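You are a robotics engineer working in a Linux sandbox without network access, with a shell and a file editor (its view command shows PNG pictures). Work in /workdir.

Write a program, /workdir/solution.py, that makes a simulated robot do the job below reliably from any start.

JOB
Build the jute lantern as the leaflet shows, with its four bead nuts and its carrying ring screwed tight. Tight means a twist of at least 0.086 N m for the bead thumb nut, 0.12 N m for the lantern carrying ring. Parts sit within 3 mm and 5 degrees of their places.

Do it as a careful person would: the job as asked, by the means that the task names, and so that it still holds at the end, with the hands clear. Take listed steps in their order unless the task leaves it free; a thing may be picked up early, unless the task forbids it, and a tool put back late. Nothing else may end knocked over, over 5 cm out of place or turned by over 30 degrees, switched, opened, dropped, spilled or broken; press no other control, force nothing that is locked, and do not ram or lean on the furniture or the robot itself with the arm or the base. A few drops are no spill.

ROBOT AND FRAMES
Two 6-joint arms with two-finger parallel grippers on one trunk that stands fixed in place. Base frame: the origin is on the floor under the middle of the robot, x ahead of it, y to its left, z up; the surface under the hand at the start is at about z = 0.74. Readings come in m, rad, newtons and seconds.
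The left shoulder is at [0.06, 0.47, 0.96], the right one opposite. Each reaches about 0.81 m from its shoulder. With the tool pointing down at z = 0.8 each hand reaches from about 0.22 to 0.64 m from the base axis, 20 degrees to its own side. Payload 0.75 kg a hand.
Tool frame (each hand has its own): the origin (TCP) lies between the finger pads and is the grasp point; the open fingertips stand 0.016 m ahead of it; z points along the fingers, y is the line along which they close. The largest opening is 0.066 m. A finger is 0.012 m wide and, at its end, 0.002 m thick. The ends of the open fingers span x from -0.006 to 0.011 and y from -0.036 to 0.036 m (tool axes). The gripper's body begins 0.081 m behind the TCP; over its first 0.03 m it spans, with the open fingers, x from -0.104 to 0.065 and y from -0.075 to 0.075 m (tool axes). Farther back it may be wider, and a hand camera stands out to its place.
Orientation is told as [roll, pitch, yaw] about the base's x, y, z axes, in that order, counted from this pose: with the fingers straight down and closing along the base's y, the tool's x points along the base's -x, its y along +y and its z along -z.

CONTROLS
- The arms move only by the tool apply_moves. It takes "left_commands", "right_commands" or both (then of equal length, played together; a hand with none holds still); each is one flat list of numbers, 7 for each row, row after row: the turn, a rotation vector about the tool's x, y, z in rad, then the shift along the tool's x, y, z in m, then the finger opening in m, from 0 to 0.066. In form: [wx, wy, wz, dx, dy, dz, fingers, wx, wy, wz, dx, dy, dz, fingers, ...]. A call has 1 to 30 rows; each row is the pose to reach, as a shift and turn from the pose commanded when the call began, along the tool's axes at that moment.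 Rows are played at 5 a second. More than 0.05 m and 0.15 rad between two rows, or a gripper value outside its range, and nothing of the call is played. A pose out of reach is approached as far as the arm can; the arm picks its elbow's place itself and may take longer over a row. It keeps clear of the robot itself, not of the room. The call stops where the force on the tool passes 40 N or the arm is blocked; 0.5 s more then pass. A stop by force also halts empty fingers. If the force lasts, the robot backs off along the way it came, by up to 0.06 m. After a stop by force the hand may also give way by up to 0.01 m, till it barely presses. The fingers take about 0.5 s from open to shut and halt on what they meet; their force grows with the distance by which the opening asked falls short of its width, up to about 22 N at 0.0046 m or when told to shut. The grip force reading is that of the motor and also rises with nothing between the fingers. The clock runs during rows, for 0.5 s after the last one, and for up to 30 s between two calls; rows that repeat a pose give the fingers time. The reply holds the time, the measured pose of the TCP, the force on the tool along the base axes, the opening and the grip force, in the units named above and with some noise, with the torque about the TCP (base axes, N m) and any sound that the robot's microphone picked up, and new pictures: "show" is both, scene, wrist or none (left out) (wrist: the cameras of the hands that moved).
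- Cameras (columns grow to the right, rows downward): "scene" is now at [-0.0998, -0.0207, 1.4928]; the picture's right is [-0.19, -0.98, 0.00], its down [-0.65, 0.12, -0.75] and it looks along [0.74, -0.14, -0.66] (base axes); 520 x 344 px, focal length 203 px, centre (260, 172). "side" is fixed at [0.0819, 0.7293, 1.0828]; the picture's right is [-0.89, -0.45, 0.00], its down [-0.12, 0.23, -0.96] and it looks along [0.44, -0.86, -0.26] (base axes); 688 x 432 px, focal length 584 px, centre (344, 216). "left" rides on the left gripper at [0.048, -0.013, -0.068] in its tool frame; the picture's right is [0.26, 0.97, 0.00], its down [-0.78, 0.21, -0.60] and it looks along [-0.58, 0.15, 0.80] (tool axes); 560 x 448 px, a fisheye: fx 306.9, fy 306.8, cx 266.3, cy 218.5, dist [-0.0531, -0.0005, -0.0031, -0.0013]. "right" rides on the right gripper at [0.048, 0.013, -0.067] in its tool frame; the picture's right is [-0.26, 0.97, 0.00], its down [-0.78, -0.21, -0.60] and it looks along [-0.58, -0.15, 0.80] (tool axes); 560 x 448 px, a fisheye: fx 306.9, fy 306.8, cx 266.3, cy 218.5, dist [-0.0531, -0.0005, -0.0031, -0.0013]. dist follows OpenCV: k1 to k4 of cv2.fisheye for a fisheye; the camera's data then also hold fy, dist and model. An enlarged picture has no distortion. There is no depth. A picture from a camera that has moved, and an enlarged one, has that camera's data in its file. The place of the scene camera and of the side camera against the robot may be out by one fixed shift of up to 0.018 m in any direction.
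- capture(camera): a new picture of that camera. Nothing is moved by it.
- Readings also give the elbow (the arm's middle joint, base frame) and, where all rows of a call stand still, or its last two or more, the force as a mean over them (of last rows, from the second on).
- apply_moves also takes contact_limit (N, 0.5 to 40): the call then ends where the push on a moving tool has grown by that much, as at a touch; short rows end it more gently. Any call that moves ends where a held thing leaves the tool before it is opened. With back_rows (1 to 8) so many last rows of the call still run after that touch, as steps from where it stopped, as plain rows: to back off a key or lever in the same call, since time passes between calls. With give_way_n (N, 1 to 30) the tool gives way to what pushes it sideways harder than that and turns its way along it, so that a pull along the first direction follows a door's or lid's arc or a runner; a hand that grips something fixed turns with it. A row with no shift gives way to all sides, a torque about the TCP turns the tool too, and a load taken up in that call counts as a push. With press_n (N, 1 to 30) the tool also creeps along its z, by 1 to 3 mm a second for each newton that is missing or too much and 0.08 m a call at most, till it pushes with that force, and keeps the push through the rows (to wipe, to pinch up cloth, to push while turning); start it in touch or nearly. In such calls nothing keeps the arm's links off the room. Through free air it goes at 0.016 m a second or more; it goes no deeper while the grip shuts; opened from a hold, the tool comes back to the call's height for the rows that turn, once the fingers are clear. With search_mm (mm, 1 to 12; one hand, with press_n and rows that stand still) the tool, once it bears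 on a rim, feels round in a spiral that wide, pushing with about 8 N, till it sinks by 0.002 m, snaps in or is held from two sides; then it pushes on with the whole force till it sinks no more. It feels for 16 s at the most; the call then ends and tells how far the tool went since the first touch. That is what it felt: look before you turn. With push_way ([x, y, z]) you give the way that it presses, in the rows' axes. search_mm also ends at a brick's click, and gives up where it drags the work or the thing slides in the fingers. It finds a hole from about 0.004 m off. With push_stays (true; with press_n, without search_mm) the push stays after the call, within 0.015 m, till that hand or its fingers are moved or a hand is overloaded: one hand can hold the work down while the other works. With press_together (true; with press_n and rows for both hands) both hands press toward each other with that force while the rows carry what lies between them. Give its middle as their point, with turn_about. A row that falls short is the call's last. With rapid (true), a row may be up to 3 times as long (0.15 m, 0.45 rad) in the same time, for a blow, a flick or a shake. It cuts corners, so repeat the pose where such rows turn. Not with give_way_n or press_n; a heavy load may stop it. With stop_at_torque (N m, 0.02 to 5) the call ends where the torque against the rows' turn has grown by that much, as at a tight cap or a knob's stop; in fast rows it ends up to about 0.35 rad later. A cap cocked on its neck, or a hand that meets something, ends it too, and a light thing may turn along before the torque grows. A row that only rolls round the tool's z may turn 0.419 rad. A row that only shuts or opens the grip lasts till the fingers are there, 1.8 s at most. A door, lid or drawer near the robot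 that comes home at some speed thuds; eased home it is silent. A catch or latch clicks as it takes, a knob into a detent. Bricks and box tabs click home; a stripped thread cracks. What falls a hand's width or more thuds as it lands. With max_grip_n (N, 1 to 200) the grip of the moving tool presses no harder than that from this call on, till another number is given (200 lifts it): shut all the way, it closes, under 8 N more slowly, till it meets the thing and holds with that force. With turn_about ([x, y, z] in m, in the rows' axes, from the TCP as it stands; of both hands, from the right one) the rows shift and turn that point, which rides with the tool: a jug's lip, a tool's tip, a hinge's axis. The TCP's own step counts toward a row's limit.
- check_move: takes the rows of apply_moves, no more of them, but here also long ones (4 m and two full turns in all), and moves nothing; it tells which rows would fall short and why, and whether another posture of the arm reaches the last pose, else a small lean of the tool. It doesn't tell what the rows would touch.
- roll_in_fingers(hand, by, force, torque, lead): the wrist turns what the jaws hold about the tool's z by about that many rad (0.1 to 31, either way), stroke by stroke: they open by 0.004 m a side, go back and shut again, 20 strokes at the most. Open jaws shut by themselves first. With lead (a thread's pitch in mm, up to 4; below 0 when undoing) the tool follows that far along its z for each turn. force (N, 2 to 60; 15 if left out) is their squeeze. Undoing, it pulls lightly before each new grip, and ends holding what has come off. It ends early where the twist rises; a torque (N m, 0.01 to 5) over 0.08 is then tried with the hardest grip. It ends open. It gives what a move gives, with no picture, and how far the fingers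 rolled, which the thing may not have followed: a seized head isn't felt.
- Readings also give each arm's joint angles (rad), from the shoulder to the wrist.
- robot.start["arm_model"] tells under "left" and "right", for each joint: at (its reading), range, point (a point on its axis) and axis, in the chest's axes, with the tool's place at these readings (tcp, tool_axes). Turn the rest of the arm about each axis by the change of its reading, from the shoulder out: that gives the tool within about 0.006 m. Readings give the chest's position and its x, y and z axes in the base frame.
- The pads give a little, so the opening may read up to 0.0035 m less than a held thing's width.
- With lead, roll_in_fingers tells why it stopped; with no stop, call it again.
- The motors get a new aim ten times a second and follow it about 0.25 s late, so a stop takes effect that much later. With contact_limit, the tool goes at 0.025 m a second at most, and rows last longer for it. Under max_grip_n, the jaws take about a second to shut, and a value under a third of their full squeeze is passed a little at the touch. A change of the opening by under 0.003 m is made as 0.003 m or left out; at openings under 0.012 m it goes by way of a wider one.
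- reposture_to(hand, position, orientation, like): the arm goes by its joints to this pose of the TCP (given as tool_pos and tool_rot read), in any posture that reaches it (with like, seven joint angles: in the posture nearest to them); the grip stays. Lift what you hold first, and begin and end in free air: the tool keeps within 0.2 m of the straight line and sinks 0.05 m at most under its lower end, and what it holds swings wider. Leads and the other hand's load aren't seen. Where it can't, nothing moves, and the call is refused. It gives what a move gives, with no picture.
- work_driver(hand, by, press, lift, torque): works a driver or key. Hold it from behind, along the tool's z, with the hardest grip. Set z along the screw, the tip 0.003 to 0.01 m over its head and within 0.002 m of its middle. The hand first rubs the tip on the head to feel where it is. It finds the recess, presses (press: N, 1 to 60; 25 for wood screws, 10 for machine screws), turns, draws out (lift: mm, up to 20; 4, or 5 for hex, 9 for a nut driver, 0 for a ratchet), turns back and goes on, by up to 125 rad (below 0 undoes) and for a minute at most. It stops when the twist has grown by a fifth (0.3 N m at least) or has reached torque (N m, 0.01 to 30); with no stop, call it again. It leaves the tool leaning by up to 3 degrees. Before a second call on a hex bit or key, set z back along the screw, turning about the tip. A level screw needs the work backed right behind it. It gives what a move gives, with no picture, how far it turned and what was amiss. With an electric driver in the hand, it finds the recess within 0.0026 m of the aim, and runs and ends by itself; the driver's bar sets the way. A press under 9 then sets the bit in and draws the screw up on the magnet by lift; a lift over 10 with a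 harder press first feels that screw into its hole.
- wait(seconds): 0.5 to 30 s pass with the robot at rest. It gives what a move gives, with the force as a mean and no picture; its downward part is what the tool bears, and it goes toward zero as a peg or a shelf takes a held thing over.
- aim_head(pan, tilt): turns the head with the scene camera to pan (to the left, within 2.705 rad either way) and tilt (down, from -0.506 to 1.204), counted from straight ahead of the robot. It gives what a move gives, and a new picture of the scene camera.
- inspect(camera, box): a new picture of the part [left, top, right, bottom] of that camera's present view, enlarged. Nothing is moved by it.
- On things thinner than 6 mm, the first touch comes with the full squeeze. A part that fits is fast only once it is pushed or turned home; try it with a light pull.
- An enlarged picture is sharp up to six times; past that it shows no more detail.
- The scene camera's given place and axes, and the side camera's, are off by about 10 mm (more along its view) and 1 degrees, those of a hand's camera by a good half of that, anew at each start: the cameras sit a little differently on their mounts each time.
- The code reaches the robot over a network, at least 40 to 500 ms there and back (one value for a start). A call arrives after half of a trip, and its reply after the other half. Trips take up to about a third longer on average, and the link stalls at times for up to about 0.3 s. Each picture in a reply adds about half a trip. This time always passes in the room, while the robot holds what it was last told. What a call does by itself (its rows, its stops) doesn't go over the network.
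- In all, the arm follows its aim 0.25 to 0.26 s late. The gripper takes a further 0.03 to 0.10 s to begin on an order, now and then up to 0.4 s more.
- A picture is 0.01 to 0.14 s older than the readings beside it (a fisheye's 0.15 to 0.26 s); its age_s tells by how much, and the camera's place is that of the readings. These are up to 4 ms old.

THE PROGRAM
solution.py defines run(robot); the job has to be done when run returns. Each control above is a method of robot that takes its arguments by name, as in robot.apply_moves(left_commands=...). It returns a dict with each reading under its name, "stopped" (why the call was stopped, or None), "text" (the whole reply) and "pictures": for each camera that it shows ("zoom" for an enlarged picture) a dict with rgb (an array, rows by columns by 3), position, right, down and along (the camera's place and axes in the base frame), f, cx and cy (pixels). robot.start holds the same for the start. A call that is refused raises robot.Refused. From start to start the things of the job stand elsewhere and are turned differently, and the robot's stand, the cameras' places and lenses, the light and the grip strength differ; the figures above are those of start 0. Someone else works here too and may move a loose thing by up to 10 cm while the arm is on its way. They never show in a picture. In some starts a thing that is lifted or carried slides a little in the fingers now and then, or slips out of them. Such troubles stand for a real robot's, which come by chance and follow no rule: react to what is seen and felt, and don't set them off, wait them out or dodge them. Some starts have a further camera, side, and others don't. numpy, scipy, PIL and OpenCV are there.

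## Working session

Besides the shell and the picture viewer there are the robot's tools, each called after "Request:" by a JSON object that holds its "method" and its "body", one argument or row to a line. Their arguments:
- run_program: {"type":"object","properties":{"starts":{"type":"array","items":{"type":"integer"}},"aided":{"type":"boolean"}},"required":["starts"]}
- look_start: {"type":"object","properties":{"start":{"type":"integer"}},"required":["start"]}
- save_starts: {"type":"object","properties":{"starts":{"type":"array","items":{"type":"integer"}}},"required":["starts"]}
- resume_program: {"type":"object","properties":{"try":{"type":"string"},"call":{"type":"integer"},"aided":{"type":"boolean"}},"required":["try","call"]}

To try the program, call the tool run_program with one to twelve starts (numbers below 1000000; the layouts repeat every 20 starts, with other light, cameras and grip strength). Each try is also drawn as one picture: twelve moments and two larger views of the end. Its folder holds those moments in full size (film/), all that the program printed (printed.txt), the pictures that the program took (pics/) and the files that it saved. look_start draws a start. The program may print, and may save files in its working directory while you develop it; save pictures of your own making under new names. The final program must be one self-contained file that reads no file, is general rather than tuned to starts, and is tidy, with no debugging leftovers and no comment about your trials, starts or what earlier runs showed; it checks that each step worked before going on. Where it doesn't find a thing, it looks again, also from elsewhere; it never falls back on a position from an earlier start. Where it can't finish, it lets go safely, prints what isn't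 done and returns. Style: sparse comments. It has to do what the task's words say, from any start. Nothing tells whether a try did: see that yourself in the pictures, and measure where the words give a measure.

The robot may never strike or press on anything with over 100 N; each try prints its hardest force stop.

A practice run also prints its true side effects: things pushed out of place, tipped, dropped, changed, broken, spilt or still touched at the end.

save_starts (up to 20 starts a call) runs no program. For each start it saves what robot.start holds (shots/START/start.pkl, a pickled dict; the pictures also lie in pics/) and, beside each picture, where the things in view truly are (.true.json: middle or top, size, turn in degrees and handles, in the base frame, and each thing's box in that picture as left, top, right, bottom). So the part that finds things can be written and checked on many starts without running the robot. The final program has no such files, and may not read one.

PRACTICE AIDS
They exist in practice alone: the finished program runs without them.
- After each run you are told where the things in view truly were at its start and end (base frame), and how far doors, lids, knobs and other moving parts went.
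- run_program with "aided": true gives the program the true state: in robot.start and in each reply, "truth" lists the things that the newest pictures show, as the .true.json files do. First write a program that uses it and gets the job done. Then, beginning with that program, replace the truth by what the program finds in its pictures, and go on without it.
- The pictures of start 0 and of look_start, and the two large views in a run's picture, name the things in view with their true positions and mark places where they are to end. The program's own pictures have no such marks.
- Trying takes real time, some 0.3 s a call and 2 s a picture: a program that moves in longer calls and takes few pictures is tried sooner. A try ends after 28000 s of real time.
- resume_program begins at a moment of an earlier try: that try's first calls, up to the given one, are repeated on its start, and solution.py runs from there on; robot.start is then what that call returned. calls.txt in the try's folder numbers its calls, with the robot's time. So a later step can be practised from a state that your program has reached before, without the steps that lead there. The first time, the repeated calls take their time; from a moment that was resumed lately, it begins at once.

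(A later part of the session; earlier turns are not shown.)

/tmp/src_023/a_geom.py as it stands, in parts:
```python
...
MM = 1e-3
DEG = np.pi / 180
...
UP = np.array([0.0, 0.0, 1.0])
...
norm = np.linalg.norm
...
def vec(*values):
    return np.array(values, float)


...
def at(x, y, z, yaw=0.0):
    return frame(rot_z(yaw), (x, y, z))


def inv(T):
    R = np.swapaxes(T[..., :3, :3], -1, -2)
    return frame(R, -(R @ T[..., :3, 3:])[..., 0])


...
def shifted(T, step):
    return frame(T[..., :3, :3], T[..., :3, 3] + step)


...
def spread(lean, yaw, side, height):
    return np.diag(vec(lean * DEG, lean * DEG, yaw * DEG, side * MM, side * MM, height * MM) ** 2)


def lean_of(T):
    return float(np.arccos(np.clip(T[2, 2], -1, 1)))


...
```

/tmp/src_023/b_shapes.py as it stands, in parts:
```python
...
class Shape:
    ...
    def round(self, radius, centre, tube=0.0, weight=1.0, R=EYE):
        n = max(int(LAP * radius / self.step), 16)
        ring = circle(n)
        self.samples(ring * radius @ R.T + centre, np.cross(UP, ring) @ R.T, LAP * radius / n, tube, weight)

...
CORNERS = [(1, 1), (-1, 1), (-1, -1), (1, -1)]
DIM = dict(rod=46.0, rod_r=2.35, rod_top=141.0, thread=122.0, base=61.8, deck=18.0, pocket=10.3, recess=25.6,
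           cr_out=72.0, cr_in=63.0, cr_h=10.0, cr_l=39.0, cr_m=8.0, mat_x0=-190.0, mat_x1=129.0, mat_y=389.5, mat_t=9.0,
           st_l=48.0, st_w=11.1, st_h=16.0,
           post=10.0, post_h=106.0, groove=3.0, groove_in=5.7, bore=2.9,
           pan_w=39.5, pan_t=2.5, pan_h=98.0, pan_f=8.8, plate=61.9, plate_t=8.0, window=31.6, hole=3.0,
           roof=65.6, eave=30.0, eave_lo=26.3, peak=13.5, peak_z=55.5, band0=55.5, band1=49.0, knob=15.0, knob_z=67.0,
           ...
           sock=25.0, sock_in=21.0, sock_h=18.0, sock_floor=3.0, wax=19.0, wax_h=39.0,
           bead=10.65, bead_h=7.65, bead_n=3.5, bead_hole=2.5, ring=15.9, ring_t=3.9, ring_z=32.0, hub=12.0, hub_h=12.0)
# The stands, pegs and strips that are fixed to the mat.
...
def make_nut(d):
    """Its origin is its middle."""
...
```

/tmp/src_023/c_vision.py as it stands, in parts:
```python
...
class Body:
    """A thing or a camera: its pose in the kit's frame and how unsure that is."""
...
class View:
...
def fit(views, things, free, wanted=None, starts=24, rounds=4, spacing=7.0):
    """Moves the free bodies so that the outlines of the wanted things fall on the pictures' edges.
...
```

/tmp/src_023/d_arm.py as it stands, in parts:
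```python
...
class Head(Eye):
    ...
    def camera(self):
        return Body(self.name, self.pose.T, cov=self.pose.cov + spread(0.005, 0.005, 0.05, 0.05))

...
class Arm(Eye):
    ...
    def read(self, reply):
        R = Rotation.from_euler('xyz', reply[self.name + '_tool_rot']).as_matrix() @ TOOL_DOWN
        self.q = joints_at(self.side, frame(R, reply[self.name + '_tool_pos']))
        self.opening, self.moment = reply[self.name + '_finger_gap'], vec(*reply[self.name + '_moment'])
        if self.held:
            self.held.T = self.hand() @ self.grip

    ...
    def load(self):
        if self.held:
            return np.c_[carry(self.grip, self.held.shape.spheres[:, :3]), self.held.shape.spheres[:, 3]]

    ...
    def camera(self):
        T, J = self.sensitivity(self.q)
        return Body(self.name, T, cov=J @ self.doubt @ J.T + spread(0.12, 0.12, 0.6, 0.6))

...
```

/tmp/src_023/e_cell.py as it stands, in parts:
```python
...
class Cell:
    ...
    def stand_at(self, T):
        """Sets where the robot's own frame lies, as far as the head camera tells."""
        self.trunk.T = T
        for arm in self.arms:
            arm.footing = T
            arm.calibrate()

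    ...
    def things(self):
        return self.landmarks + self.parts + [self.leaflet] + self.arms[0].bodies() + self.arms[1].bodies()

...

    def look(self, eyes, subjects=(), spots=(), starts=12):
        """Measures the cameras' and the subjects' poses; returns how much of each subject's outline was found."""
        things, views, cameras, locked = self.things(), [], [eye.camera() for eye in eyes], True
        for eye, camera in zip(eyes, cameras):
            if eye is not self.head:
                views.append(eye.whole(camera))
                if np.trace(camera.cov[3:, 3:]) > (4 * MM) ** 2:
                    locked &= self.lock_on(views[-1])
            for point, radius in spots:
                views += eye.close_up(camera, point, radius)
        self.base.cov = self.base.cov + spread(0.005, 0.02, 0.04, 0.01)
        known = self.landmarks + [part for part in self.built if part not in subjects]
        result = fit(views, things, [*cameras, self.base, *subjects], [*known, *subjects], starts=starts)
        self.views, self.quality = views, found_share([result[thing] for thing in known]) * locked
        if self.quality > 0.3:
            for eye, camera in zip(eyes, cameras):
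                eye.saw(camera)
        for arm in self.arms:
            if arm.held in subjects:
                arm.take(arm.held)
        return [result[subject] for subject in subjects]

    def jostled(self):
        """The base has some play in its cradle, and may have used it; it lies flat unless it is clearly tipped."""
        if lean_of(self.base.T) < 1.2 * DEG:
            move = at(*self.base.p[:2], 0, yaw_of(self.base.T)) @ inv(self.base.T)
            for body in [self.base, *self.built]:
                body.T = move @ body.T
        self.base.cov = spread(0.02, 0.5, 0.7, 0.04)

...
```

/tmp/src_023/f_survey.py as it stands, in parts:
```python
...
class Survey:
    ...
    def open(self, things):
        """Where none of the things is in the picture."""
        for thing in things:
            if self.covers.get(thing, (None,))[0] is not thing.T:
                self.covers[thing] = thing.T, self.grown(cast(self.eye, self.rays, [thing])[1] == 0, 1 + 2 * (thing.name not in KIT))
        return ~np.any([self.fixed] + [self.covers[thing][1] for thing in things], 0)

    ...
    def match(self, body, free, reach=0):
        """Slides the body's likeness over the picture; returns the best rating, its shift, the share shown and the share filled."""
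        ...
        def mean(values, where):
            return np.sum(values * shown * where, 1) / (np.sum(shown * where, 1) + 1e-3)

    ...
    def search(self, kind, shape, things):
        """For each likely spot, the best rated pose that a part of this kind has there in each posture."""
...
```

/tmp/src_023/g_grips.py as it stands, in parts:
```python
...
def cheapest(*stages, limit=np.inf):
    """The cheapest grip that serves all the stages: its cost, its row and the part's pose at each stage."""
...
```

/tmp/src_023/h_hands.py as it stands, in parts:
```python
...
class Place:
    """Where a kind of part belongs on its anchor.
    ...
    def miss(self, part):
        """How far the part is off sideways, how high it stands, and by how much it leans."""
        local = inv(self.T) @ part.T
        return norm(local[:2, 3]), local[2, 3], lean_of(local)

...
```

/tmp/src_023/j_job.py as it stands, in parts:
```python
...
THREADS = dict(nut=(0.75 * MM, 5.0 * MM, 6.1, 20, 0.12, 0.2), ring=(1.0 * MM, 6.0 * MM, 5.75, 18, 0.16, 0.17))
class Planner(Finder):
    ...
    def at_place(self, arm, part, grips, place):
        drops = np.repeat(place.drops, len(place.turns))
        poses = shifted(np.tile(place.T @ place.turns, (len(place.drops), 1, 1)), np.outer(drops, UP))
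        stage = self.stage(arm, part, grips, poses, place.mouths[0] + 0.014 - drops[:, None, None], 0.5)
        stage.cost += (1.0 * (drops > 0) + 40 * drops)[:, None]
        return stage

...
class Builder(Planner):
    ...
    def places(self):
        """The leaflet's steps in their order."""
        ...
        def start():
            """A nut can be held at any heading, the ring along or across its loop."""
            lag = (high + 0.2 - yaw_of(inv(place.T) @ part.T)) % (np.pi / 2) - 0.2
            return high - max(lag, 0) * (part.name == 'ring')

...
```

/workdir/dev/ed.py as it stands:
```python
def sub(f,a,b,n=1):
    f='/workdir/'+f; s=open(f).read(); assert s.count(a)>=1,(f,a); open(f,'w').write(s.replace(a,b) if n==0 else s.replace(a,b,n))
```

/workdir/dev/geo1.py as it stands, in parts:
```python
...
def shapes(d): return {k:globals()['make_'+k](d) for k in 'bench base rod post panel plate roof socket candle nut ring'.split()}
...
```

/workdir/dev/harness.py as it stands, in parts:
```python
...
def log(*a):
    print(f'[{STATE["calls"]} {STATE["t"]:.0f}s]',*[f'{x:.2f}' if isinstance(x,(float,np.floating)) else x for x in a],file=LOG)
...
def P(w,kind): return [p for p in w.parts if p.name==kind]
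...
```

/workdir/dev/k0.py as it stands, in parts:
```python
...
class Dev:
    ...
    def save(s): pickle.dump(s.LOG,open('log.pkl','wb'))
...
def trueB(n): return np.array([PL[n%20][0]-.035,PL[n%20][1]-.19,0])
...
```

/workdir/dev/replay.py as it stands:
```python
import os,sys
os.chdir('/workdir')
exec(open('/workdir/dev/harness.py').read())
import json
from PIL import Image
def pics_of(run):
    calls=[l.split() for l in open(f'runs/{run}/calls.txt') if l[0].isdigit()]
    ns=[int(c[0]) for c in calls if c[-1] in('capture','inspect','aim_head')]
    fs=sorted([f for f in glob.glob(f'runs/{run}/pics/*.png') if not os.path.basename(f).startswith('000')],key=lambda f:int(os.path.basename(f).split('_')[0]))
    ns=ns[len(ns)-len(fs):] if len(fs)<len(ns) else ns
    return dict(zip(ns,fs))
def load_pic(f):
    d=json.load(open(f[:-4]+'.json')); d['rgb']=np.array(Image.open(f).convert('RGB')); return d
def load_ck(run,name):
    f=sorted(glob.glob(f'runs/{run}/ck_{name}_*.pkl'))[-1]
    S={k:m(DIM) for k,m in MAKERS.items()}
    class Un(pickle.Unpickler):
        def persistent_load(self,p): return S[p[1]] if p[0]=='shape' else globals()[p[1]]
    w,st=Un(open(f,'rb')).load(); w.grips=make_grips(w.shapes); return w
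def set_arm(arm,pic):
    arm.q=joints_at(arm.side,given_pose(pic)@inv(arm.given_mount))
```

```bash
cd /workdir && grep -E "^\[(1086|1097|1117|1245) .*look" runs/023_start132/log.txt | cut -c1-220; sed -n '/^def make_nut/,/^def make_roof/p' src/b_shapes.py; sed -n '/^class Shape/,/^DIM/p' src/b_shapes.py
```

```text
[1086 1736s] look154 q=0.78 r[-0.02  0.02  0.01 -0.23 -0.15 -0.11] base [ 0.4  -2.13  0.68] 0.1s
[1097 1749s] look155 q=0.77 r[-0.    0.01  0.   -0.05 -0.06 -0.08] base [ 0.43 -1.95  0.7 ] 0.1s
[1117 1778s] look157 q=0.64 r[ 0.01 -0.01  0.    0.04  0.23  0.11] l[-0.   -0.   -0.    0.03  0.02  0.06] s[-0.   -0.   -0.   -0.03 -0.01 -0.01] base [ 0.09 -2.08  0.36] 0.4s
[1245 1890s] look169 q=0.69 r[ 0.01  0.01  0.01 -0.06  0.08  0.04] l[ 0.    0.01 -0.01 -0.04  0.    0.02] s[ 0.    0.01 -0.   -0.04 -0.   -0.01] base [ 0.39 -1.75  0.21] 0.3s
def make_nut(d):
    """Its origin is its middle."""
    s = Shape(step=1)
    axes, power = vec(d['bead'], d['bead_h']), d['bead_n'] / (d['bead_n'] - 1)

    def farthest(ways):
        scaled = np.c_[norm(ways[:, :2], axis=1), np.abs(ways[:, 2])] * axes
        r, z = (axes * (scaled / norm(scaled, power, axis=1, keepdims=True)) ** (power - 1)).T
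        return np.c_[unit(ways[:, :2]) * r[:, None], z * np.sign(ways[:, 2])]

    s.bead = farthest
    s.solid(s.bead(np.concatenate([circle(12, k / 2) * np.cos(a) + UP * np.sin(a)
                                   for k, a in enumerate(np.linspace(-1.45, 1.45, 7))])), 'red')
    s.drum(d['bead_hole'], -d['bead_h'], d['bead_h'], 'bore', sides=10, hard=False)
    for z in (-d['bead_h'], d['bead_h']):
        s.round(d['bead_hole'], (0, 0, z), weight=1.5)
    return s.finish()


def make_ring(d):
    """Stands on its hub; the loop lies in its x-z plane."""
    s = Shape()
    s.drum(d['hub'], 0, d['hub_h'], 'walnut')
    s.line((0, 0, 0), (0, 0, d['hub_h']), d['hub'], weight=1.5)
    for z in (0, d['hub_h']):
        s.round(d['hub'], (0, 0, z), weight=1.5)
    R, centre = rot_x(np.pi / 2), vec(0, 0, d['ring_z'])
    s.round(d['ring'], centre, d['ring_t'], weight=0.7, R=R)
    spokes, section = circle(12) @ R.T, circle(6) * d['ring_t'] * 1.08
    rims = [centre + np.outer(d['ring'] + section[:, 0], spoke) + np.outer(section[:, 1], R[:, 2]) for spoke in spokes]
    for k in range(12):
        s.solid(np.r_[rims[k - 1], rims[k]], 'cord')
    return s.finish(centre)


MAKERS = dict(bench=make_bench, base=make_base, socket=make_socket, candle=make_candle, post=make_post,
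              panel=make_panel, plate=make_plate, nut=make_nut, roof=make_roof, ring=make_ring)


def make_leaflet():
    """The room that the leaning leaflet takes up behind the middle of its lower edge."""
    s = Shape()
    s.solid([(x, y, z) for y in (-222, 222) for x, z in ((-10, -9), (220, -9), (220, 250), (65, 250))], 'unknown')
    return s.finish()


FINGER_BOXES = [((-27, 5, -58), (27, 28, -34)), ((-20, 5, -73), (20, 28, -58))]


def palm_boxes(side):
    return [((-22, -75, -97), (22, 75, -70), 9), ((-40, -25, -125), (22, 25, -97), 11),
            ((22, side * 14.5 - 11, -100), (65, side * 14.5 + 11, -80), 8), ((44, side * 14.5 - 10, -80), (64, side * 14.5 + 10, -66), 6),
            ((-107, -24, -129), (-40, 24, -81), 14), ((-28, -28, -220), (28, 28, -125), 22)]


def finger_section(back, side):
    x0, x1, y0, y1 = -1.05 - 0.347 * back, 8.8 + 0.204 * back, 0.095 * back, 1.6 + 0.436 * back
    return vec(*[(x, side * y, 16 - back) for x, y in ((x0, y0), (x1, y0), (x1, y1), (x0, y1))])


def make_finger(side):
    """Its origin is where the tool point lies when the fingers are shut."""
    s = Shape()
    s.rim_only = True
    tip = finger_section(0, side)
    s.solid(np.r_[tip, finger_section(50, side)], 'robot')
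    for k in range(4):
        s.line(tip[k], finger_section(36, side)[k], trim=0.01)
        s.line(tip[k], tip[k - 1], trim=0.2)
    for low, high in FINGER_BOXES:
        s.block(vec(*low) * [1, side, 1], vec(*high) * [1, side, 1], 'robot', edges=False)
    return s.finish()


def make_blocks(boxes):
    s = Shape()
    for low, high, *_ in boxes:
        s.block(low, high, 'robot', edges=False)
    return s.finish()


def hand_spheres(side):
    """Rows of x, y, z, radius and how the sphere follows the opening."""
    rows = [np.insert(packed(*box) + [0, 0, 0, 2], 4, 0, 1) for box in palm_boxes(side)]
    for way in (1, -1):
        for back in (0, 2.5, 5, 8, 11, 14, 18, 22, 26, 31, 37, 43, 50):
            corners = finger_section(back, way)
            points = np.r_[corners, (corners[[0, 2]] + corners[[1, 3]]) / 2]
            rows.append(np.c_[points, np.full((6, 2), [0.02 * back, way * 500])])
        rows += [np.insert(packed(*box, 8) * [1, way, 1, 1], 4, way * 500, 1) for box in FINGER_BOXES]
    return np.concatenate(rows) * MM


def clearance(spheres, things, cap):
    """For each set of spheres, its least distance from the things, up to cap."""
    x, y, z, r = np.ascontiguousarray(spheres.reshape(-1, 4).T)
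    gaps, reach = np.full(len(x), cap), r + cap
    bottom = z - reach
    for thing in things:
        corners = carry(thing.T, thing.shape.corners)
        low, high = corners.min(0), corners.max(0)
        some = np.flatnonzero(bottom < high[2])
        for k, values in ((1, y), (0, x)):
            some = some[np.abs(values[some] - (low[k] + high[k]) / 2) < (high[k] - low[k]) / 2 + reach[some]]
        if not len(some):
            continue
        local = (np.c_[x[some], y[some], z[some]] - thing.p) @ thing.T[:3, :3]
        for planes, _, middle, radius, hard, _ in thing.shape.solids:
            if hard:
                few = np.flatnonzero(np.sum((local - middle) ** 2, 1) < (radius + reach[some]) ** 2)
                outside = (planes[:, :3] @ local[few].T + planes[:, 3:]).max(0) - r[some[few]]
                gaps[some[few]] = np.minimum(gaps[some[few]], outside)
    return gaps.reshape(spheres.shape[:-1]).min(-1)
class Shape:
    """Convex solids, for hiding and for clearance, and the outline samples that pictures are matched to."""

    def __init__(self, step=1.5):
        self.step = step
        self.solids, self.rows, self.bead, self.rim_only = [], [], None, False

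    def solid(self, corners, paint, side=None, hard=True):
        corners = np.array(corners, float) * MM
        planes = np.unique(ConvexHull(corners).equations.round(7), axis=0)
        paints = np.where(np.abs(planes[:, 2]) < 0.3, PAINT[side or paint], PAINT[paint])
        middle = (corners.min(0) + corners.max(0)) / 2
        self.solids.append((planes, paints, middle, norm(corners - middle, axis=1).max(), hard, corners))

    def block(self, low, high, paint, side=None, edges=True, hard=True, R=EYE):
        corners = np.array(list(itertools.product(*zip(low, high))), float) @ R.T
        self.solid(corners, paint, side, hard)
        for i, j in itertools.combinations(range(8), 2):
            if edges and i ^ j in (1, 2, 4):
                self.line(corners[i], corners[j])

    def drum(self, radius, low, high, paint, centre=(0, 0), top=None, sides=20, hard=True, side=None):
        ring = circle(sides) * (1 + 1 / np.cos(np.pi / sides)) / 2
        self.solid(np.r_[ring * radius + [*centre, low], ring * (top or radius) + [*centre, high]], paint, side, hard)

    def samples(self, points, tangents, length, radius, weight):
        for r in ([radius, -radius] if radius else [0]):
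            n = len(points)
            self.rows.append(np.c_[points * MM, tangents, np.full((n, 3), [length * MM, r * MM, weight])])

    def line(self, a, b, radius=0.0, weight=1.0, trim=0.8):
        a, b = vec(*a), vec(*b)
        length = norm(b - a)
        n = max(int(length / self.step + 0.013), 2)
        t = (trim + (np.arange(n)[:, None] + 0.5) / n * (length - 2 * trim)) / length
        self.samples(a + (b - a) * t, np.tile((b - a) / length, (n, 1)), length / n, radius, weight)

    def loop(self, corners, z, **kw):
        for a, b in zip(corners, corners[1:] + corners[:1]):
            self.line((*a, z), (*b, z), **kw)

    def square(self, half, z, centre=(0, 0), **kw):
        self.loop([(centre[0] + i * half, centre[1] + j * half) for i, j in ((1, 1), (-1, 1), (-1, -1), (1, -1))], z, **kw)

    def round(self, radius, centre, tube=0.0, weight=1.0, R=EYE):
        n = max(int(LAP * radius / self.step), 16)
        ring = circle(n)
        self.samples(ring * radius @ R.T + centre, np.cross(UP, ring) @ R.T, LAP * radius / n, tube, weight)

    def finish(self, middle=None):
        self.rows = np.concatenate(self.rows) if self.rows else np.zeros((0, 9))
        self.rank = np.arange(len(self.rows)) * 0.618034 % 1
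        self.corners = np.concatenate([s[5] for s in self.solids])
        self.middle = (self.corners.min(0) + self.corners.max(0)) / 2 if middle is None else middle * MM
        self.radius = norm(self.corners - self.middle, axis=1).max()
        self.width = np.abs(self.corners[:, :2]).max()
        self.spheres = packed(self.corners.min(0) / MM, self.corners.max(0) / MM, max(self.radius / MM / 8, 5)) * MM
        return self

    def squashed(self, way, factor):
        """A copy that is pressed together along this way."""
        A, shape = EYE + (factor - 1) * np.outer(way, way), copy.copy(self)
        shape.rows, shape.solids = np.c_[self.rows[:, :3] @ A, unit(self.rows[:, 3:6] @ A), self.rows[:, 6:]], []
        for planes, paints, middle, radius, hard, corners in self.solids:
            planes = np.c_[planes[:, :3] @ np.linalg.inv(A), planes[:, 3]]
            shape.solids.append((planes / norm(planes[:, :3], axis=1, keepdims=True), paints, middle @ A, radius, hard, corners @ A))
        return shape

    def outline(self, eye):
        """Points, tangents, lengths, weights and ranks of the edges as seen from eye (the shape's own axes)."""
        points, tangents, radius = self.rows[:, :3].copy(), self.rows[:, 3:6], self.rows[:, 7:8]
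        ray = eye - points
        ray -= tangents * np.sum(ray * tangents, 1, keepdims=True)
        sine = np.minimum(np.abs(radius) / np.maximum(norm(ray, axis=1, keepdims=True), 1e-6), 1)
        points += unit(ray) * sine * np.abs(radius) + np.cross(tangents, unit(ray)) * np.sqrt(1 - sine ** 2) * radius
        out = [points, tangents, self.rows[:, 6], self.rows[:, 8], self.rank]
        if self.rim_only:
            planes = self.solids[0][0]
            touches = np.abs(points @ planes[:, :3].T + planes[:, 3]) < 0.02 * MM
            facing = planes[:, :3] @ eye + planes[:, 3] > 0
            out[3] = out[3] * (np.any(touches & facing, 1) & np.any(touches & ~facing, 1))
        if self.bead:
            view = unit(eye)
            ring = circle(48) @ shortest_turn(UP, view).T
            sine = min(9 * MM / norm(eye), 1)
            extra = [self.bead(ring * np.sqrt(1 - sine ** 2) + view * sine) * MM, np.cross(view, ring),
                     np.full(48, 1.3 * MM), np.ones(48), np.arange(48) * 0.618034 % 1]
            out = [np.concatenate(pair) for pair in zip(out, extra)]
        return out


CORNERS = [(1, 1), (-1, 1), (-1, -1), (1, -1)]
DIM = dict(rod=46.0, rod_r=2.35, rod_top=141.0, thread=122.0, base=61.8, deck=18.0, pocket=10.3, recess=25.6,
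```

```bash
cd /workdir && python3 - <<'EOF'
from PIL import Image
a=Image.open('runs/023_start132/looks/154.jpg'); b=Image.open('runs/023_start132/looks/155.jpg'); c=Image.open('runs/023_start132/looks/157.jpg'); print(a.size,b.size,c.size)
W=Image.new('RGB',(1680,1120)); W.paste(a.crop((560,0,1120,560)),(0,0)); W.paste(b.crop((560,0,1120,560)),(560,0)); W.paste(c.crop((560,0,1120,560)),(1120,0)); W.paste(c.crop((0,560,1120,1120)),(0,560)); W.save('/tmp/a.png')
EOF
```

```text
(1120, 560) (1120, 560) (1680, 1120)
```

View /tmp/a.png

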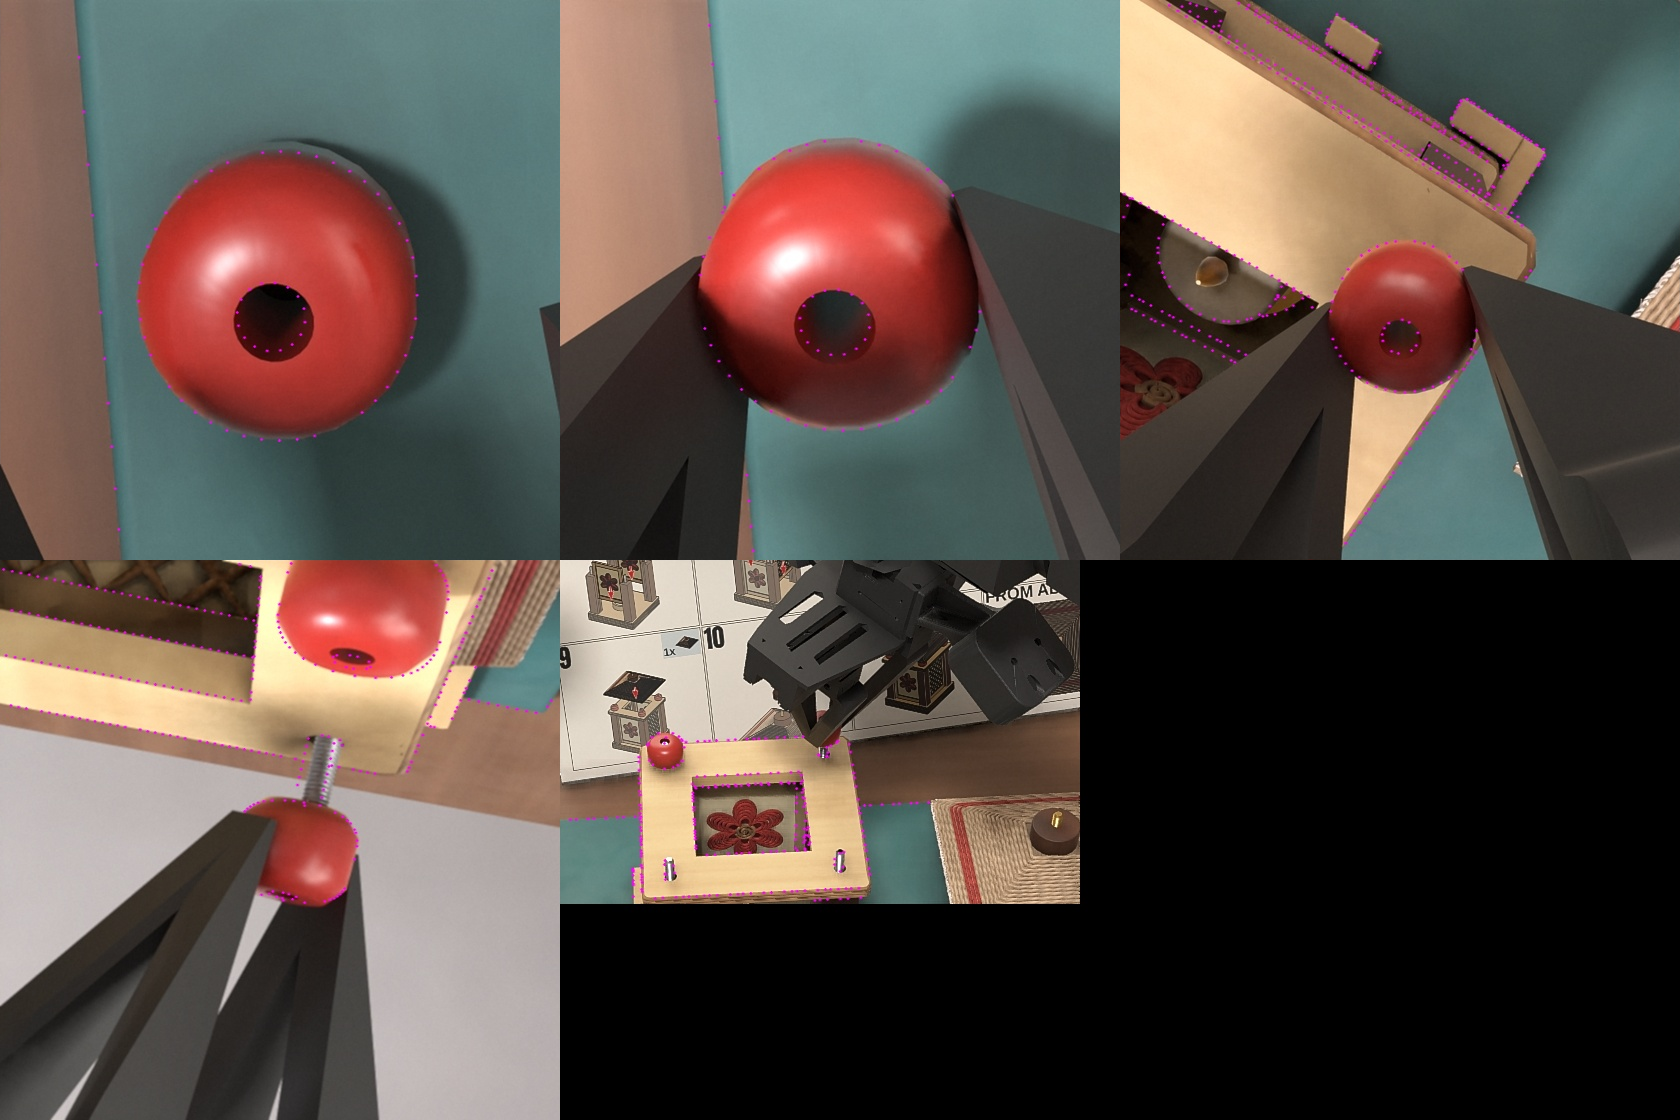

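```bash
cd /workdir && for d in runs/023*; do echo "${d##*start} $(grep 'PLACED nut' $d/log.txt | awk '{printf "%s/%s  ", $5,$6}')"; done; sed -n '/^def fit/,$p' src/c_vision.py; sed -n '/^def make_base/,/^def make_socket/p' src/b_shapes.py; ls dev
```

```text
121 0.76/0.56  0.80/0.35  0.79/0.33  0.79/0.83  
122 0.76/0.92  0.78/0.38  0.80/0.24  0.79/0.21  
123 0.78/0.47  0.78/0.61  0.77/0.84  0.67/0.66  
124 0.79/0.78  0.78/0.46  0.78/0.65  0.78/0.73  
125 0.79/0.33  0.75/1.12  0.80/0.91  0.77/0.93  
127 0.79/0.20  0.77/0.16  0.73/1.36  0.75/0.60  
128 0.76/0.86  0.79/0.81  0.77/0.79  0.77/0.36  
131 0.75/0.68  0.75/0.86  0.77/0.77  0.78/1.08  
132 0.76/0.50  0.80/1.53  0.77/0.98  0.77/0.75  
134 0.78/1.89  0.80/1.07  0.76/0.62  0.78/1.55  
136 0.77/0.36  0.80/0.65  0.78/0.09  0.78/0.42  
137 0.77/0.46  0.78/1.02  0.74/0.93  0.77/1.39  
def fit(views, things, free, wanted=None, starts=24, rounds=4, spacing=7.0):
    """Moves the free bodies so that the outlines of the wanted things fall on the pictures' edges.

    Returns, for each wanted thing, the share of its visible outline that was found and the number of its samples.
    """
    wanted = things if wanted is None else wanted
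    prior = [body.T for body in free]
    groups = [[body] + [rider for rider in body.riders if rider not in free] for body in free]
    size = 6 * len(free)
    root = np.zeros((size, size))
    for k, body in enumerate(free):
        values, axes = np.linalg.eigh(body.cov)
        root[6 * k:6 * k + 6, 6 * k:6 * k + 6] = axes * np.sqrt(np.maximum(values, 1e-14))
    doubt, random, result = root, np.random.default_rng(0), {thing: (0.0, 0) for thing in wanted}
    for n in range(rounds):
        rows = []
        for view in views:
            edges = visible_edges(view, things, wanted, spacing * (1.5 if n == 0 and rounds > 2 else 1))
            if not len(edges['X']):
                continue
            J = np.zeros((len(edges['X']), size))
            for k, body in enumerate(free):
                sign = -1 if body is view.camera else np.isin(edges['owner'], [i for i, thing in enumerate(things) if thing in groups[k]])
                J[:, 6 * k:6 * k + 6] = np.c_[np.cross(edges['X'] - body.p, edges['pull']), edges['pull']] * np.reshape(sign, (-1, 1))
            unsure = np.percentile(norm(J @ doubt, axis=1), 75)
            scale = int(np.clip(round(unsure / 6), 1, 6))
            place, strength = edge_candidates(view, edges, scale, int(np.clip(2.8 * unsure / scale + 5, 6, 26)))
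            grain = norm(edges['pull'], axis=1) * MM
            width = np.hypot(0.8 * scale, 0.2 * grain)
            rows.append((J, place, strength, edges['weight'], width, edges['owner'], np.full(len(J), unsure) / width))
        if not rows:
            return result
        J, place, strength, weight, width, owner, loose = (np.concatenate(part) for part in zip(*rows))
        mean = np.concatenate([twist_between(body.T, T) for body, T in zip(free, prior)])
        loose = float(np.percentile(loose, 75))
        count = starts if n == 0 else max(starts // 4, 1) if loose > 2 else 1
        trial = random.normal(size=(count, size)) * 1.2
        trial[0] = 0
        z, H, found = settle(J, place, strength, weight, width, mean, root,
                             (np.linalg.solve(root, doubt @ trial.T - mean[:, None]).T, loose * (0.5 if count > 1 else 1)))
        step = mean + root @ z
        for k, body in enumerate(free):
            move = nudged(body.T, step[6 * k:6 * k + 6]) @ inv(body.T)
            for member in groups[k]:
                member.T = squared(move @ member.T)
        values, axes = np.linalg.eigh(H)
        doubt = root @ axes * np.minimum(np.maximum(4 / np.sqrt(values), 0.3 ** (n + 1)), 1)
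        result = {thing: (float(found[mine].mean()), int(mine.sum())) if mine.any() else (0.0, 0)
                  for thing in wanted for mine in [owner == things.index(thing)]}
        if loose < 2 and np.percentile(np.abs(J @ step) / width, 90) < 0.7:
            break
    cov = root @ np.linalg.solve(H, root.T)
    for k, body in enumerate(free):
        body.cov = cov[6 * k:6 * k + 6, 6 * k:6 * k + 6]
    return result

def make_base(d):
    s = Shape()
    half, deck, w = d['base'], d['deck'], d['pocket']
    s.block((-half, -half, 0), (half, half, deck), 'wood', 'burnt', edges=False)
    s.square(half, deck, trim=5)
    s.square(half, 0, trim=5, weight=0.5)
    s.drum(d['recess'], deck - 1, deck + 0.02, 'pocket', hard=False)
    s.round(d['recess'], (0, 0, deck))
    for x, y in np.array(CORNERS) * d['rod']:
        s.block((x - w, y - w, deck - 1), (x + w, y + w, deck + 0.02), 'pocket', edges=False, hard=False)
        s.square(w, deck, (x, y))
        s.drum(d['rod_r'], deck, d['rod_top'], 'steel', (x, y), sides=10)
        s.line((x, y, deck), (x, y, d['thread']), d['rod_r'], weight=0.5)
        s.line((x, y, d['thread']), (x, y, d['rod_top']), d['rod_r'])
        s.round(2.0, (x, y, d['rod_top'] - 0.5))
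    return s.finish()


def make_post(d):
    """Grooves face its +x and +y."""
    s = Shape()
    w, h, g, deep = d['post'], d['post_h'], d['groove'], d['groove_in']
    s.block((-w, -w, 0), (w, w, h), 'walnut', edges=False)
    s.block((deep, -g, -0.02), (w + 0.02, g, h + 0.02), 'hollow', edges=False, hard=False)
    s.block((-g, deep, -0.02), (g, w + 0.02, h + 0.02), 'hollow', edges=False, hard=False)
    s.drum(d['bore'], -0.02, h + 0.02, 'hollow', sides=12, hard=False)
    section = [(-w, -w), (w, -w), (w, -g), (deep, -g), (deep, g), (w, g), (w, w), (g, w), (g, deep), (-g, deep), (-g, w), (-w, w)]
    for z in (0, h):
        s.loop(section, z, weight=1.5, trim=0.5)
        s.round(d['bore'], (0, 0, z))
    for x, y in section:
        if max(abs(x), abs(y)) == w:
            s.line((x, y, 0), (x, y, h), weight=1.0 if abs(x) == abs(y) else 0.5)
    return s.finish()


def make_panel(d):
    """Stands on its origin and faces along x."""
    s = Shape()
    t, w, h, f = d['pan_t'], d['pan_w'], d['pan_h'], d['pan_f']
    s.block((-t, -w, 0), (t, w, h), 'wood')
    s.block((-t - 0.02, f - w, f), (t + 0.02, w - f, h - f), 'paper', edges=False, hard=False)
    for x in (-t, t):
        field = [(x, f - w, f), (x, w - f, f), (x, w - f, h - f), (x, f - w, h - f)]
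        for a, b in zip(field, field[1:] + field[:1]):
            s.line(a, b, weight=0.4)
    return s.finish()


def make_plate(d):
    s = Shape()
    w, t, gap = d['plate'], d['plate_t'], d['window']
    for k, (i, j) in enumerate(CORNERS):
        s.block((gap, -w, 0), (w, w, t), 'wood', 'burnt', edges=False, R=rot_z(k * np.pi / 2))
        s.drum(d['hole'], -0.02, t + 0.02, 'hollow', (i * d['rod'], j * d['rod']), sides=12, hard=False)
        for z in (0, t):
            s.round(d['hole'], (i * d['rod'], j * d['rod'], z))
    for z in (0, t):
        s.square(w, z, trim=5)
        s.square(gap, z)
    return s.finish()


def make_roof(d):
    s = Shape()

    def level(half):
        z = d['eave'] + (d['peak_z'] - d['eave']) * (d['roof'] - half) / (d['roof'] - d['peak'])
        return [(i * half, j * half, z) for i, j in CORNERS]

    s.solid(level(d['roof']) + level(d['peak']) + [(x, y, d['eave_lo']) for x, y, _ in level(d['roof'])], 'jute')
    s.solid([(x, y, z + 0.05) for x, y, z in level(d['band0']) + level(d['band1'])], 'red', hard=False)
    s.block((-d['plug'], -d['plug'], 0), (d['plug'], d['plug'], d['eave_lo']), 'unknown', edges=False)
    s.square(d['roof'], d['eave'], trim=3)
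    s.square(d['roof'], d['eave_lo'], trim=3, weight=0.6)
    for half in (d['band0'], d['band1']):
        s.square(half, level(half)[0][2], trim=3, weight=0.6)
    s.drum(d['knob'], d['peak_z'], d['knob_z'], 'walnut')
    s.line((0, 0, d['peak_z']), (0, 0, d['knob_z']), d['knob'], weight=1.5)
    s.round(d['knob'], (0, 0, d['knob_z']), weight=1.5)
    s.round(d['knob'], (0, 0, d['peak_z']))
    s.drum(d['stud'], d['knob_z'], d['stud_z'], 'brass', sides=12)
    s.line((0, 0, d['knob_z']), (0, 0, d['stud_z']), d['stud'], weight=1.5)
    return s.finish()


def make_socket(d):
__pycache__
bundle.py
data.py
ed.py
err1.py
err2.py
err3.py
exp_nut2.py
exp_screw.py
extra_cap.py
fing.py
fr.py
fr2.py
fr3.py
geo1.py
geo2.pkl
geo2.py
geo3.pkl
geo3.py
geo4.pkl
geo4.py
harness.py
k0.py
leaf.py
lib.py
mock.py
mock2.py
plan1.py
plan2.py
replay.py
t_find.py
t_kit.py
t_ring.py
t_show.py
t_sv.py
t_tone.py
x1.py
x2.py
x3.py
```

```bash
cd /workdir && cat > dev/t_nut.py <<'EOF'
"""Replays the PLACED look of each nut with variants"""
exec(open('/workdir/dev/replay.py').read())
import re
from multiprocessing import Pool
def cases(tag):
    for d in sorted(glob.glob(f'runs/{tag}*')):
        run=os.path.basename(d); L=open(d+'/log.txt').read().split('\n')
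        for i,l in enumerate(L):
            m=re.search(r'STEP (\d+)',l)
            if m: step=int(m[1])
            if 'PLACED nut' in l:
                base=[float(x) for x in re.search(r'base \[(.*?)\]',L[i-2])[1].split()]; p=[float(x) for x in re.search(r'p\[(.*?)\]',L[i-1])[1].split()]
                prev=max(int(re.match(r'\[(\d+)',x)[1]) for x in L[:i-2] if x.startswith('['))
                yield run,step,prev,int(re.match(r'\[(\d+)',l)[1]),base,p
def views_of(w,run,a,b):
    pics=pics_of(run); ns=[n for n in sorted(pics) if a<n<=b]; views=[]; cams={}
    for n in ns:
        pic=load_pic(pics[n]); name=os.path.basename(pics[n])[:-4].split('_')[1]
        if name in('left','right'):
            arm=[x for x in w.arms if x.name==name][0]; set_arm(arm,pic); cam=cams[name]=arm.camera(); last=pic
        elif norm(np.array(pic['position'])-last['position'])>.01: cam=cams['scene']=w.head.camera()
        views.append(View(pic,cam))
    return views,list(cams.values())
def one(case):
    run,step,a,b,base,p=case; out=[]
    for variant in VARIANTS:
        DIM['bead_hole']=variant[1]
        w=load_ck(run,str(step)); views,cams=views_of(w,run,a,b)
        move=at(base[1]*MM,base[2]*MM,0,base[0]*DEG)@inv(w.base.T)
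        for body in [w.base,*w.built]: body.T=move@body.T
        w.parts=list(w.built); nut=Body('nut',at(*vec(*p)*MM),w.shapes['nut']); w.parts.append(nut); plate=P(w,'plate')[0]
        place=Place('nut', w.base, (*np.multiply(CORNERS[(0,3,1,2)[step-11]], 46), 139), [9.5])
        for rep in range(2):
            w.jostled(); nut.cov=spread(2,1,1,1); plate.cov=spread(0.2,1,.4,.3)
            for c in cams: c.cov=c.cov+spread(.12,.12,.6,.6)*rep*(c.name!='scene')
            free=[*cams,w.base,nut]+[plate]*(variant[0]=='plate')
            wanted=w.landmarks+[nut]+(w.built if variant[0]!='bare' else [])
            r=fit(views,w.things(),free,wanted,starts=12)
        out.append([r[nut][0],place.miss(nut)[0]/MM,place.miss(nut)[2]/DEG,r[w.base][0],r[w.base][1]])
    return out
VARIANTS=[('all',2.5),('all',2.9),('plate',2.9),('bare',2.9)]
if __name__=='__main__':
    C=list(cases('023'))
    with Pool(2) as pool: R=np.array(pool.map(one,C))
    for k,v in enumerate(VARIANTS): print(v,'mean',R[:,k].mean(0).round(2),'aside max',np.sort(R[:,k,1])[-6:].round(2))
EOF
time OPENBLAS_NUM_THREADS=1 python3 dev/t_nut.py
```

```text
('all', 2.5) mean [  0.77   0.82   2.03   0.7  149.  ] aside max [1.37 1.44 1.51 1.54 1.65 1.97]
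('all', 2.9) mean [  0.79   0.83   1.36   0.7  148.88] aside max [1.45 1.48 1.48 1.58 1.64 1.97]
('plate', 2.9) mean [  0.79   0.6    1.26   0.71 147.69] aside max [0.92 0.95 0.99 1.09 1.09 1.23]
('bare', 2.9) mean [  0.8    0.39   1.35   0.72 136.44] aside max [0.68 0.68 0.71 0.77 0.94 1.21]
real	1m0.107s
user	1m51.567s
sys	0m4.111s
```

```bash
cd /workdir && cat > /tmp/t3.py <<'EOF'
exec(open('/workdir/dev/t_nut.py').read().split("if __name__")[0])
def cases2(tag):
    for d in sorted(glob.glob(f'runs/{tag}*')):
        run=os.path.basename(d); L=open(d+'/log.txt').read().split('\n')
        for i,l in enumerate(L):
            m=re.search(r'STEP (\d+)',l)
            if m: step=int(m[1])
            if 'grip nut' in l:
                x=L[i-1]; p=[float(v) for v in re.search(r'p\[(.*?)\]',x)[1].split()]; lean=[float(v) for v in re.search(r'lean\[(.*?)\]',x)[1].split()]; n=int(re.match(r'\[(\d+)',x)[1])
                if norm(lean)<9: yield run,step,n-2,n,p
RS=[2.5,2.8,2.9,3.0,3.1,3.2]
def two(case):
    run,step,a,b,p=case; w=load_ck(run,str(step)); out=[]
    for r in RS:
        DIM['bead_hole']=r; views,cams=views_of(w,run,a,b); nut=Body('nut',at(*vec(*p)*MM),make_nut(DIM),spread(4,1,1,1)); w.parts=[nut]
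        for arm in w.arms: arm.opening=.034
        res=fit(views,w.things(),[*cams,nut],[w.bench,nut],starts=24); out.append([res[nut][0],lean_of(nut.T)/DEG,nut.p[2]/MM])
    return out
C=list(cases2('023'))
with Pool(2) as pool: R=np.array(pool.map(two,C))
for k,r in enumerate(RS): print(r,R[:,k].mean(0),'lean max',np.sort(R[:,k,1])[-4:])
print(np.array(RS)[R[:,:,0].argmax(1)])
EOF
time OPENBLAS_NUM_THREADS=1 python3 /tmp/t3.py
```

```text
2.5 [0.7  3.22 7.95] lean max [5.14 5.19 5.22 6.  ]
2.8 [0.73 1.68 7.96] lean max [2.88 2.97 3.08 3.42]
2.9 [0.73 1.49 7.86] lean max [2.57 2.72 2.74 3.25]
3.0 [0.73 1.31 7.74] lean max [2.4  2.44 2.48 3.03]
3.1 [0.72 1.11 7.63] lean max [2.13 2.22 2.34 2.84]
3.2 [0.7  1.07 7.54] lean max [1.99 2.11 2.16 2.62]
[2.9 2.9 2.9 3.  2.9 2.9 2.9 2.9 2.8 3.  2.9 2.9 2.9 2.9 2.9 2.9 2.9 2.9 2.9 3.  3.  3.  2.9 3.  2.9 2.8 2.9 2.9 2.9 3.  2.9 2.9 2.8 2.9 2.9 2.9 2.9 3.  2.9 2.8 2.9 2.9 2.9 2.9 3.  2.9 2.9 3. ]
real	0m14.407s
user	0m26.043s
sys	0m1.322s
```

```bash
cd /workdir && cat > /tmp/e.py <<'EOF'
exec(open('/workdir/dev/ed.py').read())
sub('src/b_shapes.py','bead_hole=2.5','bead_hole=2.95')
sub('src/e_cell.py','''    def look(self, eyes, subjects=(), spots=(), starts=12):
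        """Measures the cameras' and the subjects' poses; returns how much of each subject's outline was found."""
''','''    def look(self, eyes, subjects=(), spots=(), starts=12):
        """Measures the cameras' and the subjects' poses; returns how much of each subject's outline was found.

        The built parts help to place the base, except for a nut in the hand: they have play on the rods that it has to meet.
        """
''')
sub('src/e_cell.py','''        known = self.landmarks + [part for part in self.built if part not in subjects]
''','''        threading = any(arm.held and arm.held.name == 'nut' for arm in self.arms) and len(eyes) > 1
        known = self.landmarks + [part for part in self.built if part not in subjects and not threading]
''')
EOF
python3 /tmp/e.py; python3 - <<'EOF'
import pickle
s=pickle.load(open('/workdir/shots/0/start.pkl','rb')); m=s['arm_model']['right']
print([ (j['range']) for j in m['joints']] if 'joints' in m else m)
EOF
cat > dev/plan3.py <<'EOF'
"""Best at_place cost for each step over all base positions, with the arm errors of real runs"""
exec(open('/workdir/dev/replay.py').read())
from multiprocessing import Pool
note=lambda *a:None
RUNS=sorted(os.path.basename(d) for d in glob.glob('runs/023*'))
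def one(job):
    (bx,by),run=job; w=load_ck(run,'0'); w.overviews=[]; B=trueB(int(run.split('start')[1]))
    w.stand_at(shifted(w.trunk.T,vec(B[0]-bx,B[1]-by,0))); out=[]; w.parts=[]; w.leaflet.T=at(.19,0,0)
    for place in w.places():
        p=Body(place.kind,shifted(place.T,-UP*THREADS.get(place.kind,[0,0])[1]),w.shapes[place.kind])
        if len(out)<NSTEP: out.append(min(cheapest(w.at_place(a,p,w.grips[p.name],place))[0] for a in w.arms))
        w.parts.append(p); w.built.append(p)
    return out
NSTEP=int(sys.argv[1]); N=int(sys.argv[2])
for B in [(.555,.005),(.555,-.045),(.505,.005),(.555,-.095),(.505,-.045)]:
    with Pool(2) as pool: R=np.array(pool.map(one,[(B,r) for r in RUNS[:N]]))
    print(B,'median',np.median(R,0).round(1)); print('      worst',R.max(0).round(1),'inf',np.isinf(R).sum(0),flush=True)
EOF
time OPENBLAS_NUM_THREADS=1 python3 dev/plan3.py 17 12
```

```text
{'at': [1.07408, 0.42551, 0.0, 0.9732, -0.00157, 1.75632, 1.07373], 'range': [[-3.05433, 3.05433], [-1.81514, 1.22173], [0.0, 0.0], [0.03491, 3.10669], [-3.05433, 3.05433], [-1.8326, 2.19911], [-3.05433, 3.05433]], 'point': [[0.06, -0.47, -0.048], [0.06, -0.47, 0.0], [0.06, -0.47, 0.0], [0.1449, -0.3134, 0.2487], [0.2388, -0.1402, 0.2829], [0.2857, -0.0536, 0.3], [0.2852, -0.0549, 0.1953]], 'axis': [[0.0, 0.0, 1.0], [-0.8791, 0.4766, 0.0], [0.0, 0.0, 0.0], [-0.8791, 0.4766, 0.0], [0.4695, 0.8662, 0.1712], [-0.879, 0.4768, -0.0016], [-0.005, -0.0126, -0.9999]], 'slides': [False, False, False, False, False, False, False], 'tcp': [0.2848, -0.0561, 0.1003], 'tool_axes': [[-1.0, 0.0008, 0.0042], [0.0007, 0.9999, -0.0126], [-0.0043, -0.0126, -0.9999]]}
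(0.555, 0.005) median [0.6 0.2 0.6 0.2 0.1 0.1 0.5 0.  0.2 0.  0.  0.2 0.1 0.1 0.1 0.1 0. ]
      worst [7.1 2.1 2.7 0.8 0.4 0.1 3.3 0.4 1.8 0.3 0.1 0.4 0.2 0.2 0.1 0.2 0.1] inf [0 0 0 0 0 0 0 0 0 0 0 0 0 0 0 0 0]
(0.555, -0.045) median [0.6 0.2 0.6 0.2 0.1 0.1 0.5 0.  0.2 0.  0.  0.2 0.1 0.1 0.1 0.1 0. ]
      worst [7.1 2.1 2.7 0.8 0.4 0.1 3.3 0.4 1.8 0.3 0.1 0.4 0.2 0.2 0.1 0.2 0.1] inf [0 0 0 0 0 0 0 0 0 0 0 0 0 0 0 0 0]
(0.505, 0.005) median [0.6 0.2 0.6 0.2 0.1 0.1 0.5 0.  0.2 0.  0.  0.2 0.1 0.1 0.1 0.1 0. ]
      worst [7.1 2.1 2.7 0.8 0.4 0.1 3.3 0.4 1.8 0.3 0.1 0.4 0.2 0.2 0.1 0.2 0.1] inf [0 0 0 0 0 0 0 0 0 0 0 0 0 0 0 0 0]
(0.555, -0.095) median [0.6 0.2 0.6 0.2 0.1 0.1 0.5 0.  0.2 0.  0.  0.2 0.1 0.1 0.1 0.1 0. ]
      worst [7.1 2.1 2.7 0.8 0.4 0.1 3.3 0.4 1.8 0.3 0.1 0.4 0.2 0.2 0.1 0.2 0.1] inf [0 0 0 0 0 0 0 0 0 0 0 0 0 0 0 0 0]
(0.505, -0.045) median [0.6 0.2 0.6 0.2 0.1 0.1 0.5 0.  0.2 0.  0.  0.2 0.1 0.1 0.1 0.1 0. ]
      worst [7.1 2.1 2.7 0.8 0.4 0.1 3.3 0.4 1.8 0.3 0.1 0.4 0.2 0.2 0.1 0.2 0.1] inf [0 0 0 0 0 0 0 0 0 0 0 0 0 0 0 0 0]
real	1m22.448s
user	2m24.221s
sys	0m4.362s
```

```bash
cd /workdir && python3 - <<'EOF'
s=open('dev/plan3.py').read()
s=s.replace("w.stand_at(shifted(w.trunk.T,vec(B[0]-bx,B[1]-by,0)));","d=vec(B[0]-bx,B[1]-by,0); w.trunk.T=shifted(w.trunk.T,d); [setattr(a,'base',shifted(a.base,d)) for a in w.arms];")
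open('dev/plan3.py','w').write(s)
EOF
time OPENBLAS_NUM_THREADS=1 python3 dev/plan3.py 17 12
```

```text
(0.555, 0.005) median [9.7 2.1 1.3 1.9 0.2 0.2 4.  0.5 0.4 0.6 0.2 0.3 0.3 0.1 0.1 0.2 0.1]
      worst [9.8 2.2 1.9 2.1 0.2 0.3 inf 0.6 0.5 0.6 0.2 0.3 0.3 0.1 0.1 0.2 0.1] inf [0 0 0 0 0 0 1 0 0 0 0 0 0 0 0 0 0]
(0.555, -0.045) median [5.5 2.1 2.7 0.8 0.4 0.1 3.3 0.4 1.7 0.3 0.1 0.4 0.2 0.2 0.1 0.1 0.1]
      worst [7.3 2.1 2.8 1.  0.4 0.1 3.6 0.4 1.8 0.3 0.1 0.4 0.3 0.2 0.1 0.2 0.1] inf [0 0 0 0 0 0 0 0 0 0 0 0 0 0 0 0 0]
(0.505, 0.005) median [2.5 2.1 0.4 0.5 0.1 0.1 1.7 0.3 0.3 0.3 0.1 0.2 0.2 0.1 0.1 0.1 0.1]
      worst [2.7 2.2 0.5 0.5 0.1 0.1 2.4 0.3 0.3 0.4 0.1 0.2 0.2 0.1 0.1 0.1 0.1] inf [0 0 0 0 0 0 0 0 0 0 0 0 0 0 0 0 0]
(0.555, -0.095) median [2.3 1.  2.  0.5 0.2 0.1 2.5 0.2 0.5 0.1 0.1 0.3 0.2 0.1 0.1 0.1 0.1]
      worst [2.4 1.3 2.1 0.6 0.2 0.1 2.8 0.2 0.6 0.2 0.1 0.3 0.2 0.1 0.1 0.1 0.1] inf [0 0 0 0 0 0 0 0 0 0 0 0 0 0 0 0 0]
(0.505, -0.045) median [2.  0.7 0.7 0.3 0.2 0.1 0.7 0.1 0.6 0.1 0.  0.3 0.1 0.1 0.1 0.1 0.1]
      worst [2.3 1.  0.8 0.3 0.2 0.1 1.5 0.1 0.6 0.1 0.1 0.3 0.1 0.1 0.1 0.1 0.1] inf [0 0 0 0 0 0 0 0 0 0 0 0 0 0 0 0 0]
real	1m43.726s
user	3m16.210s
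sys	0m6.043s
```

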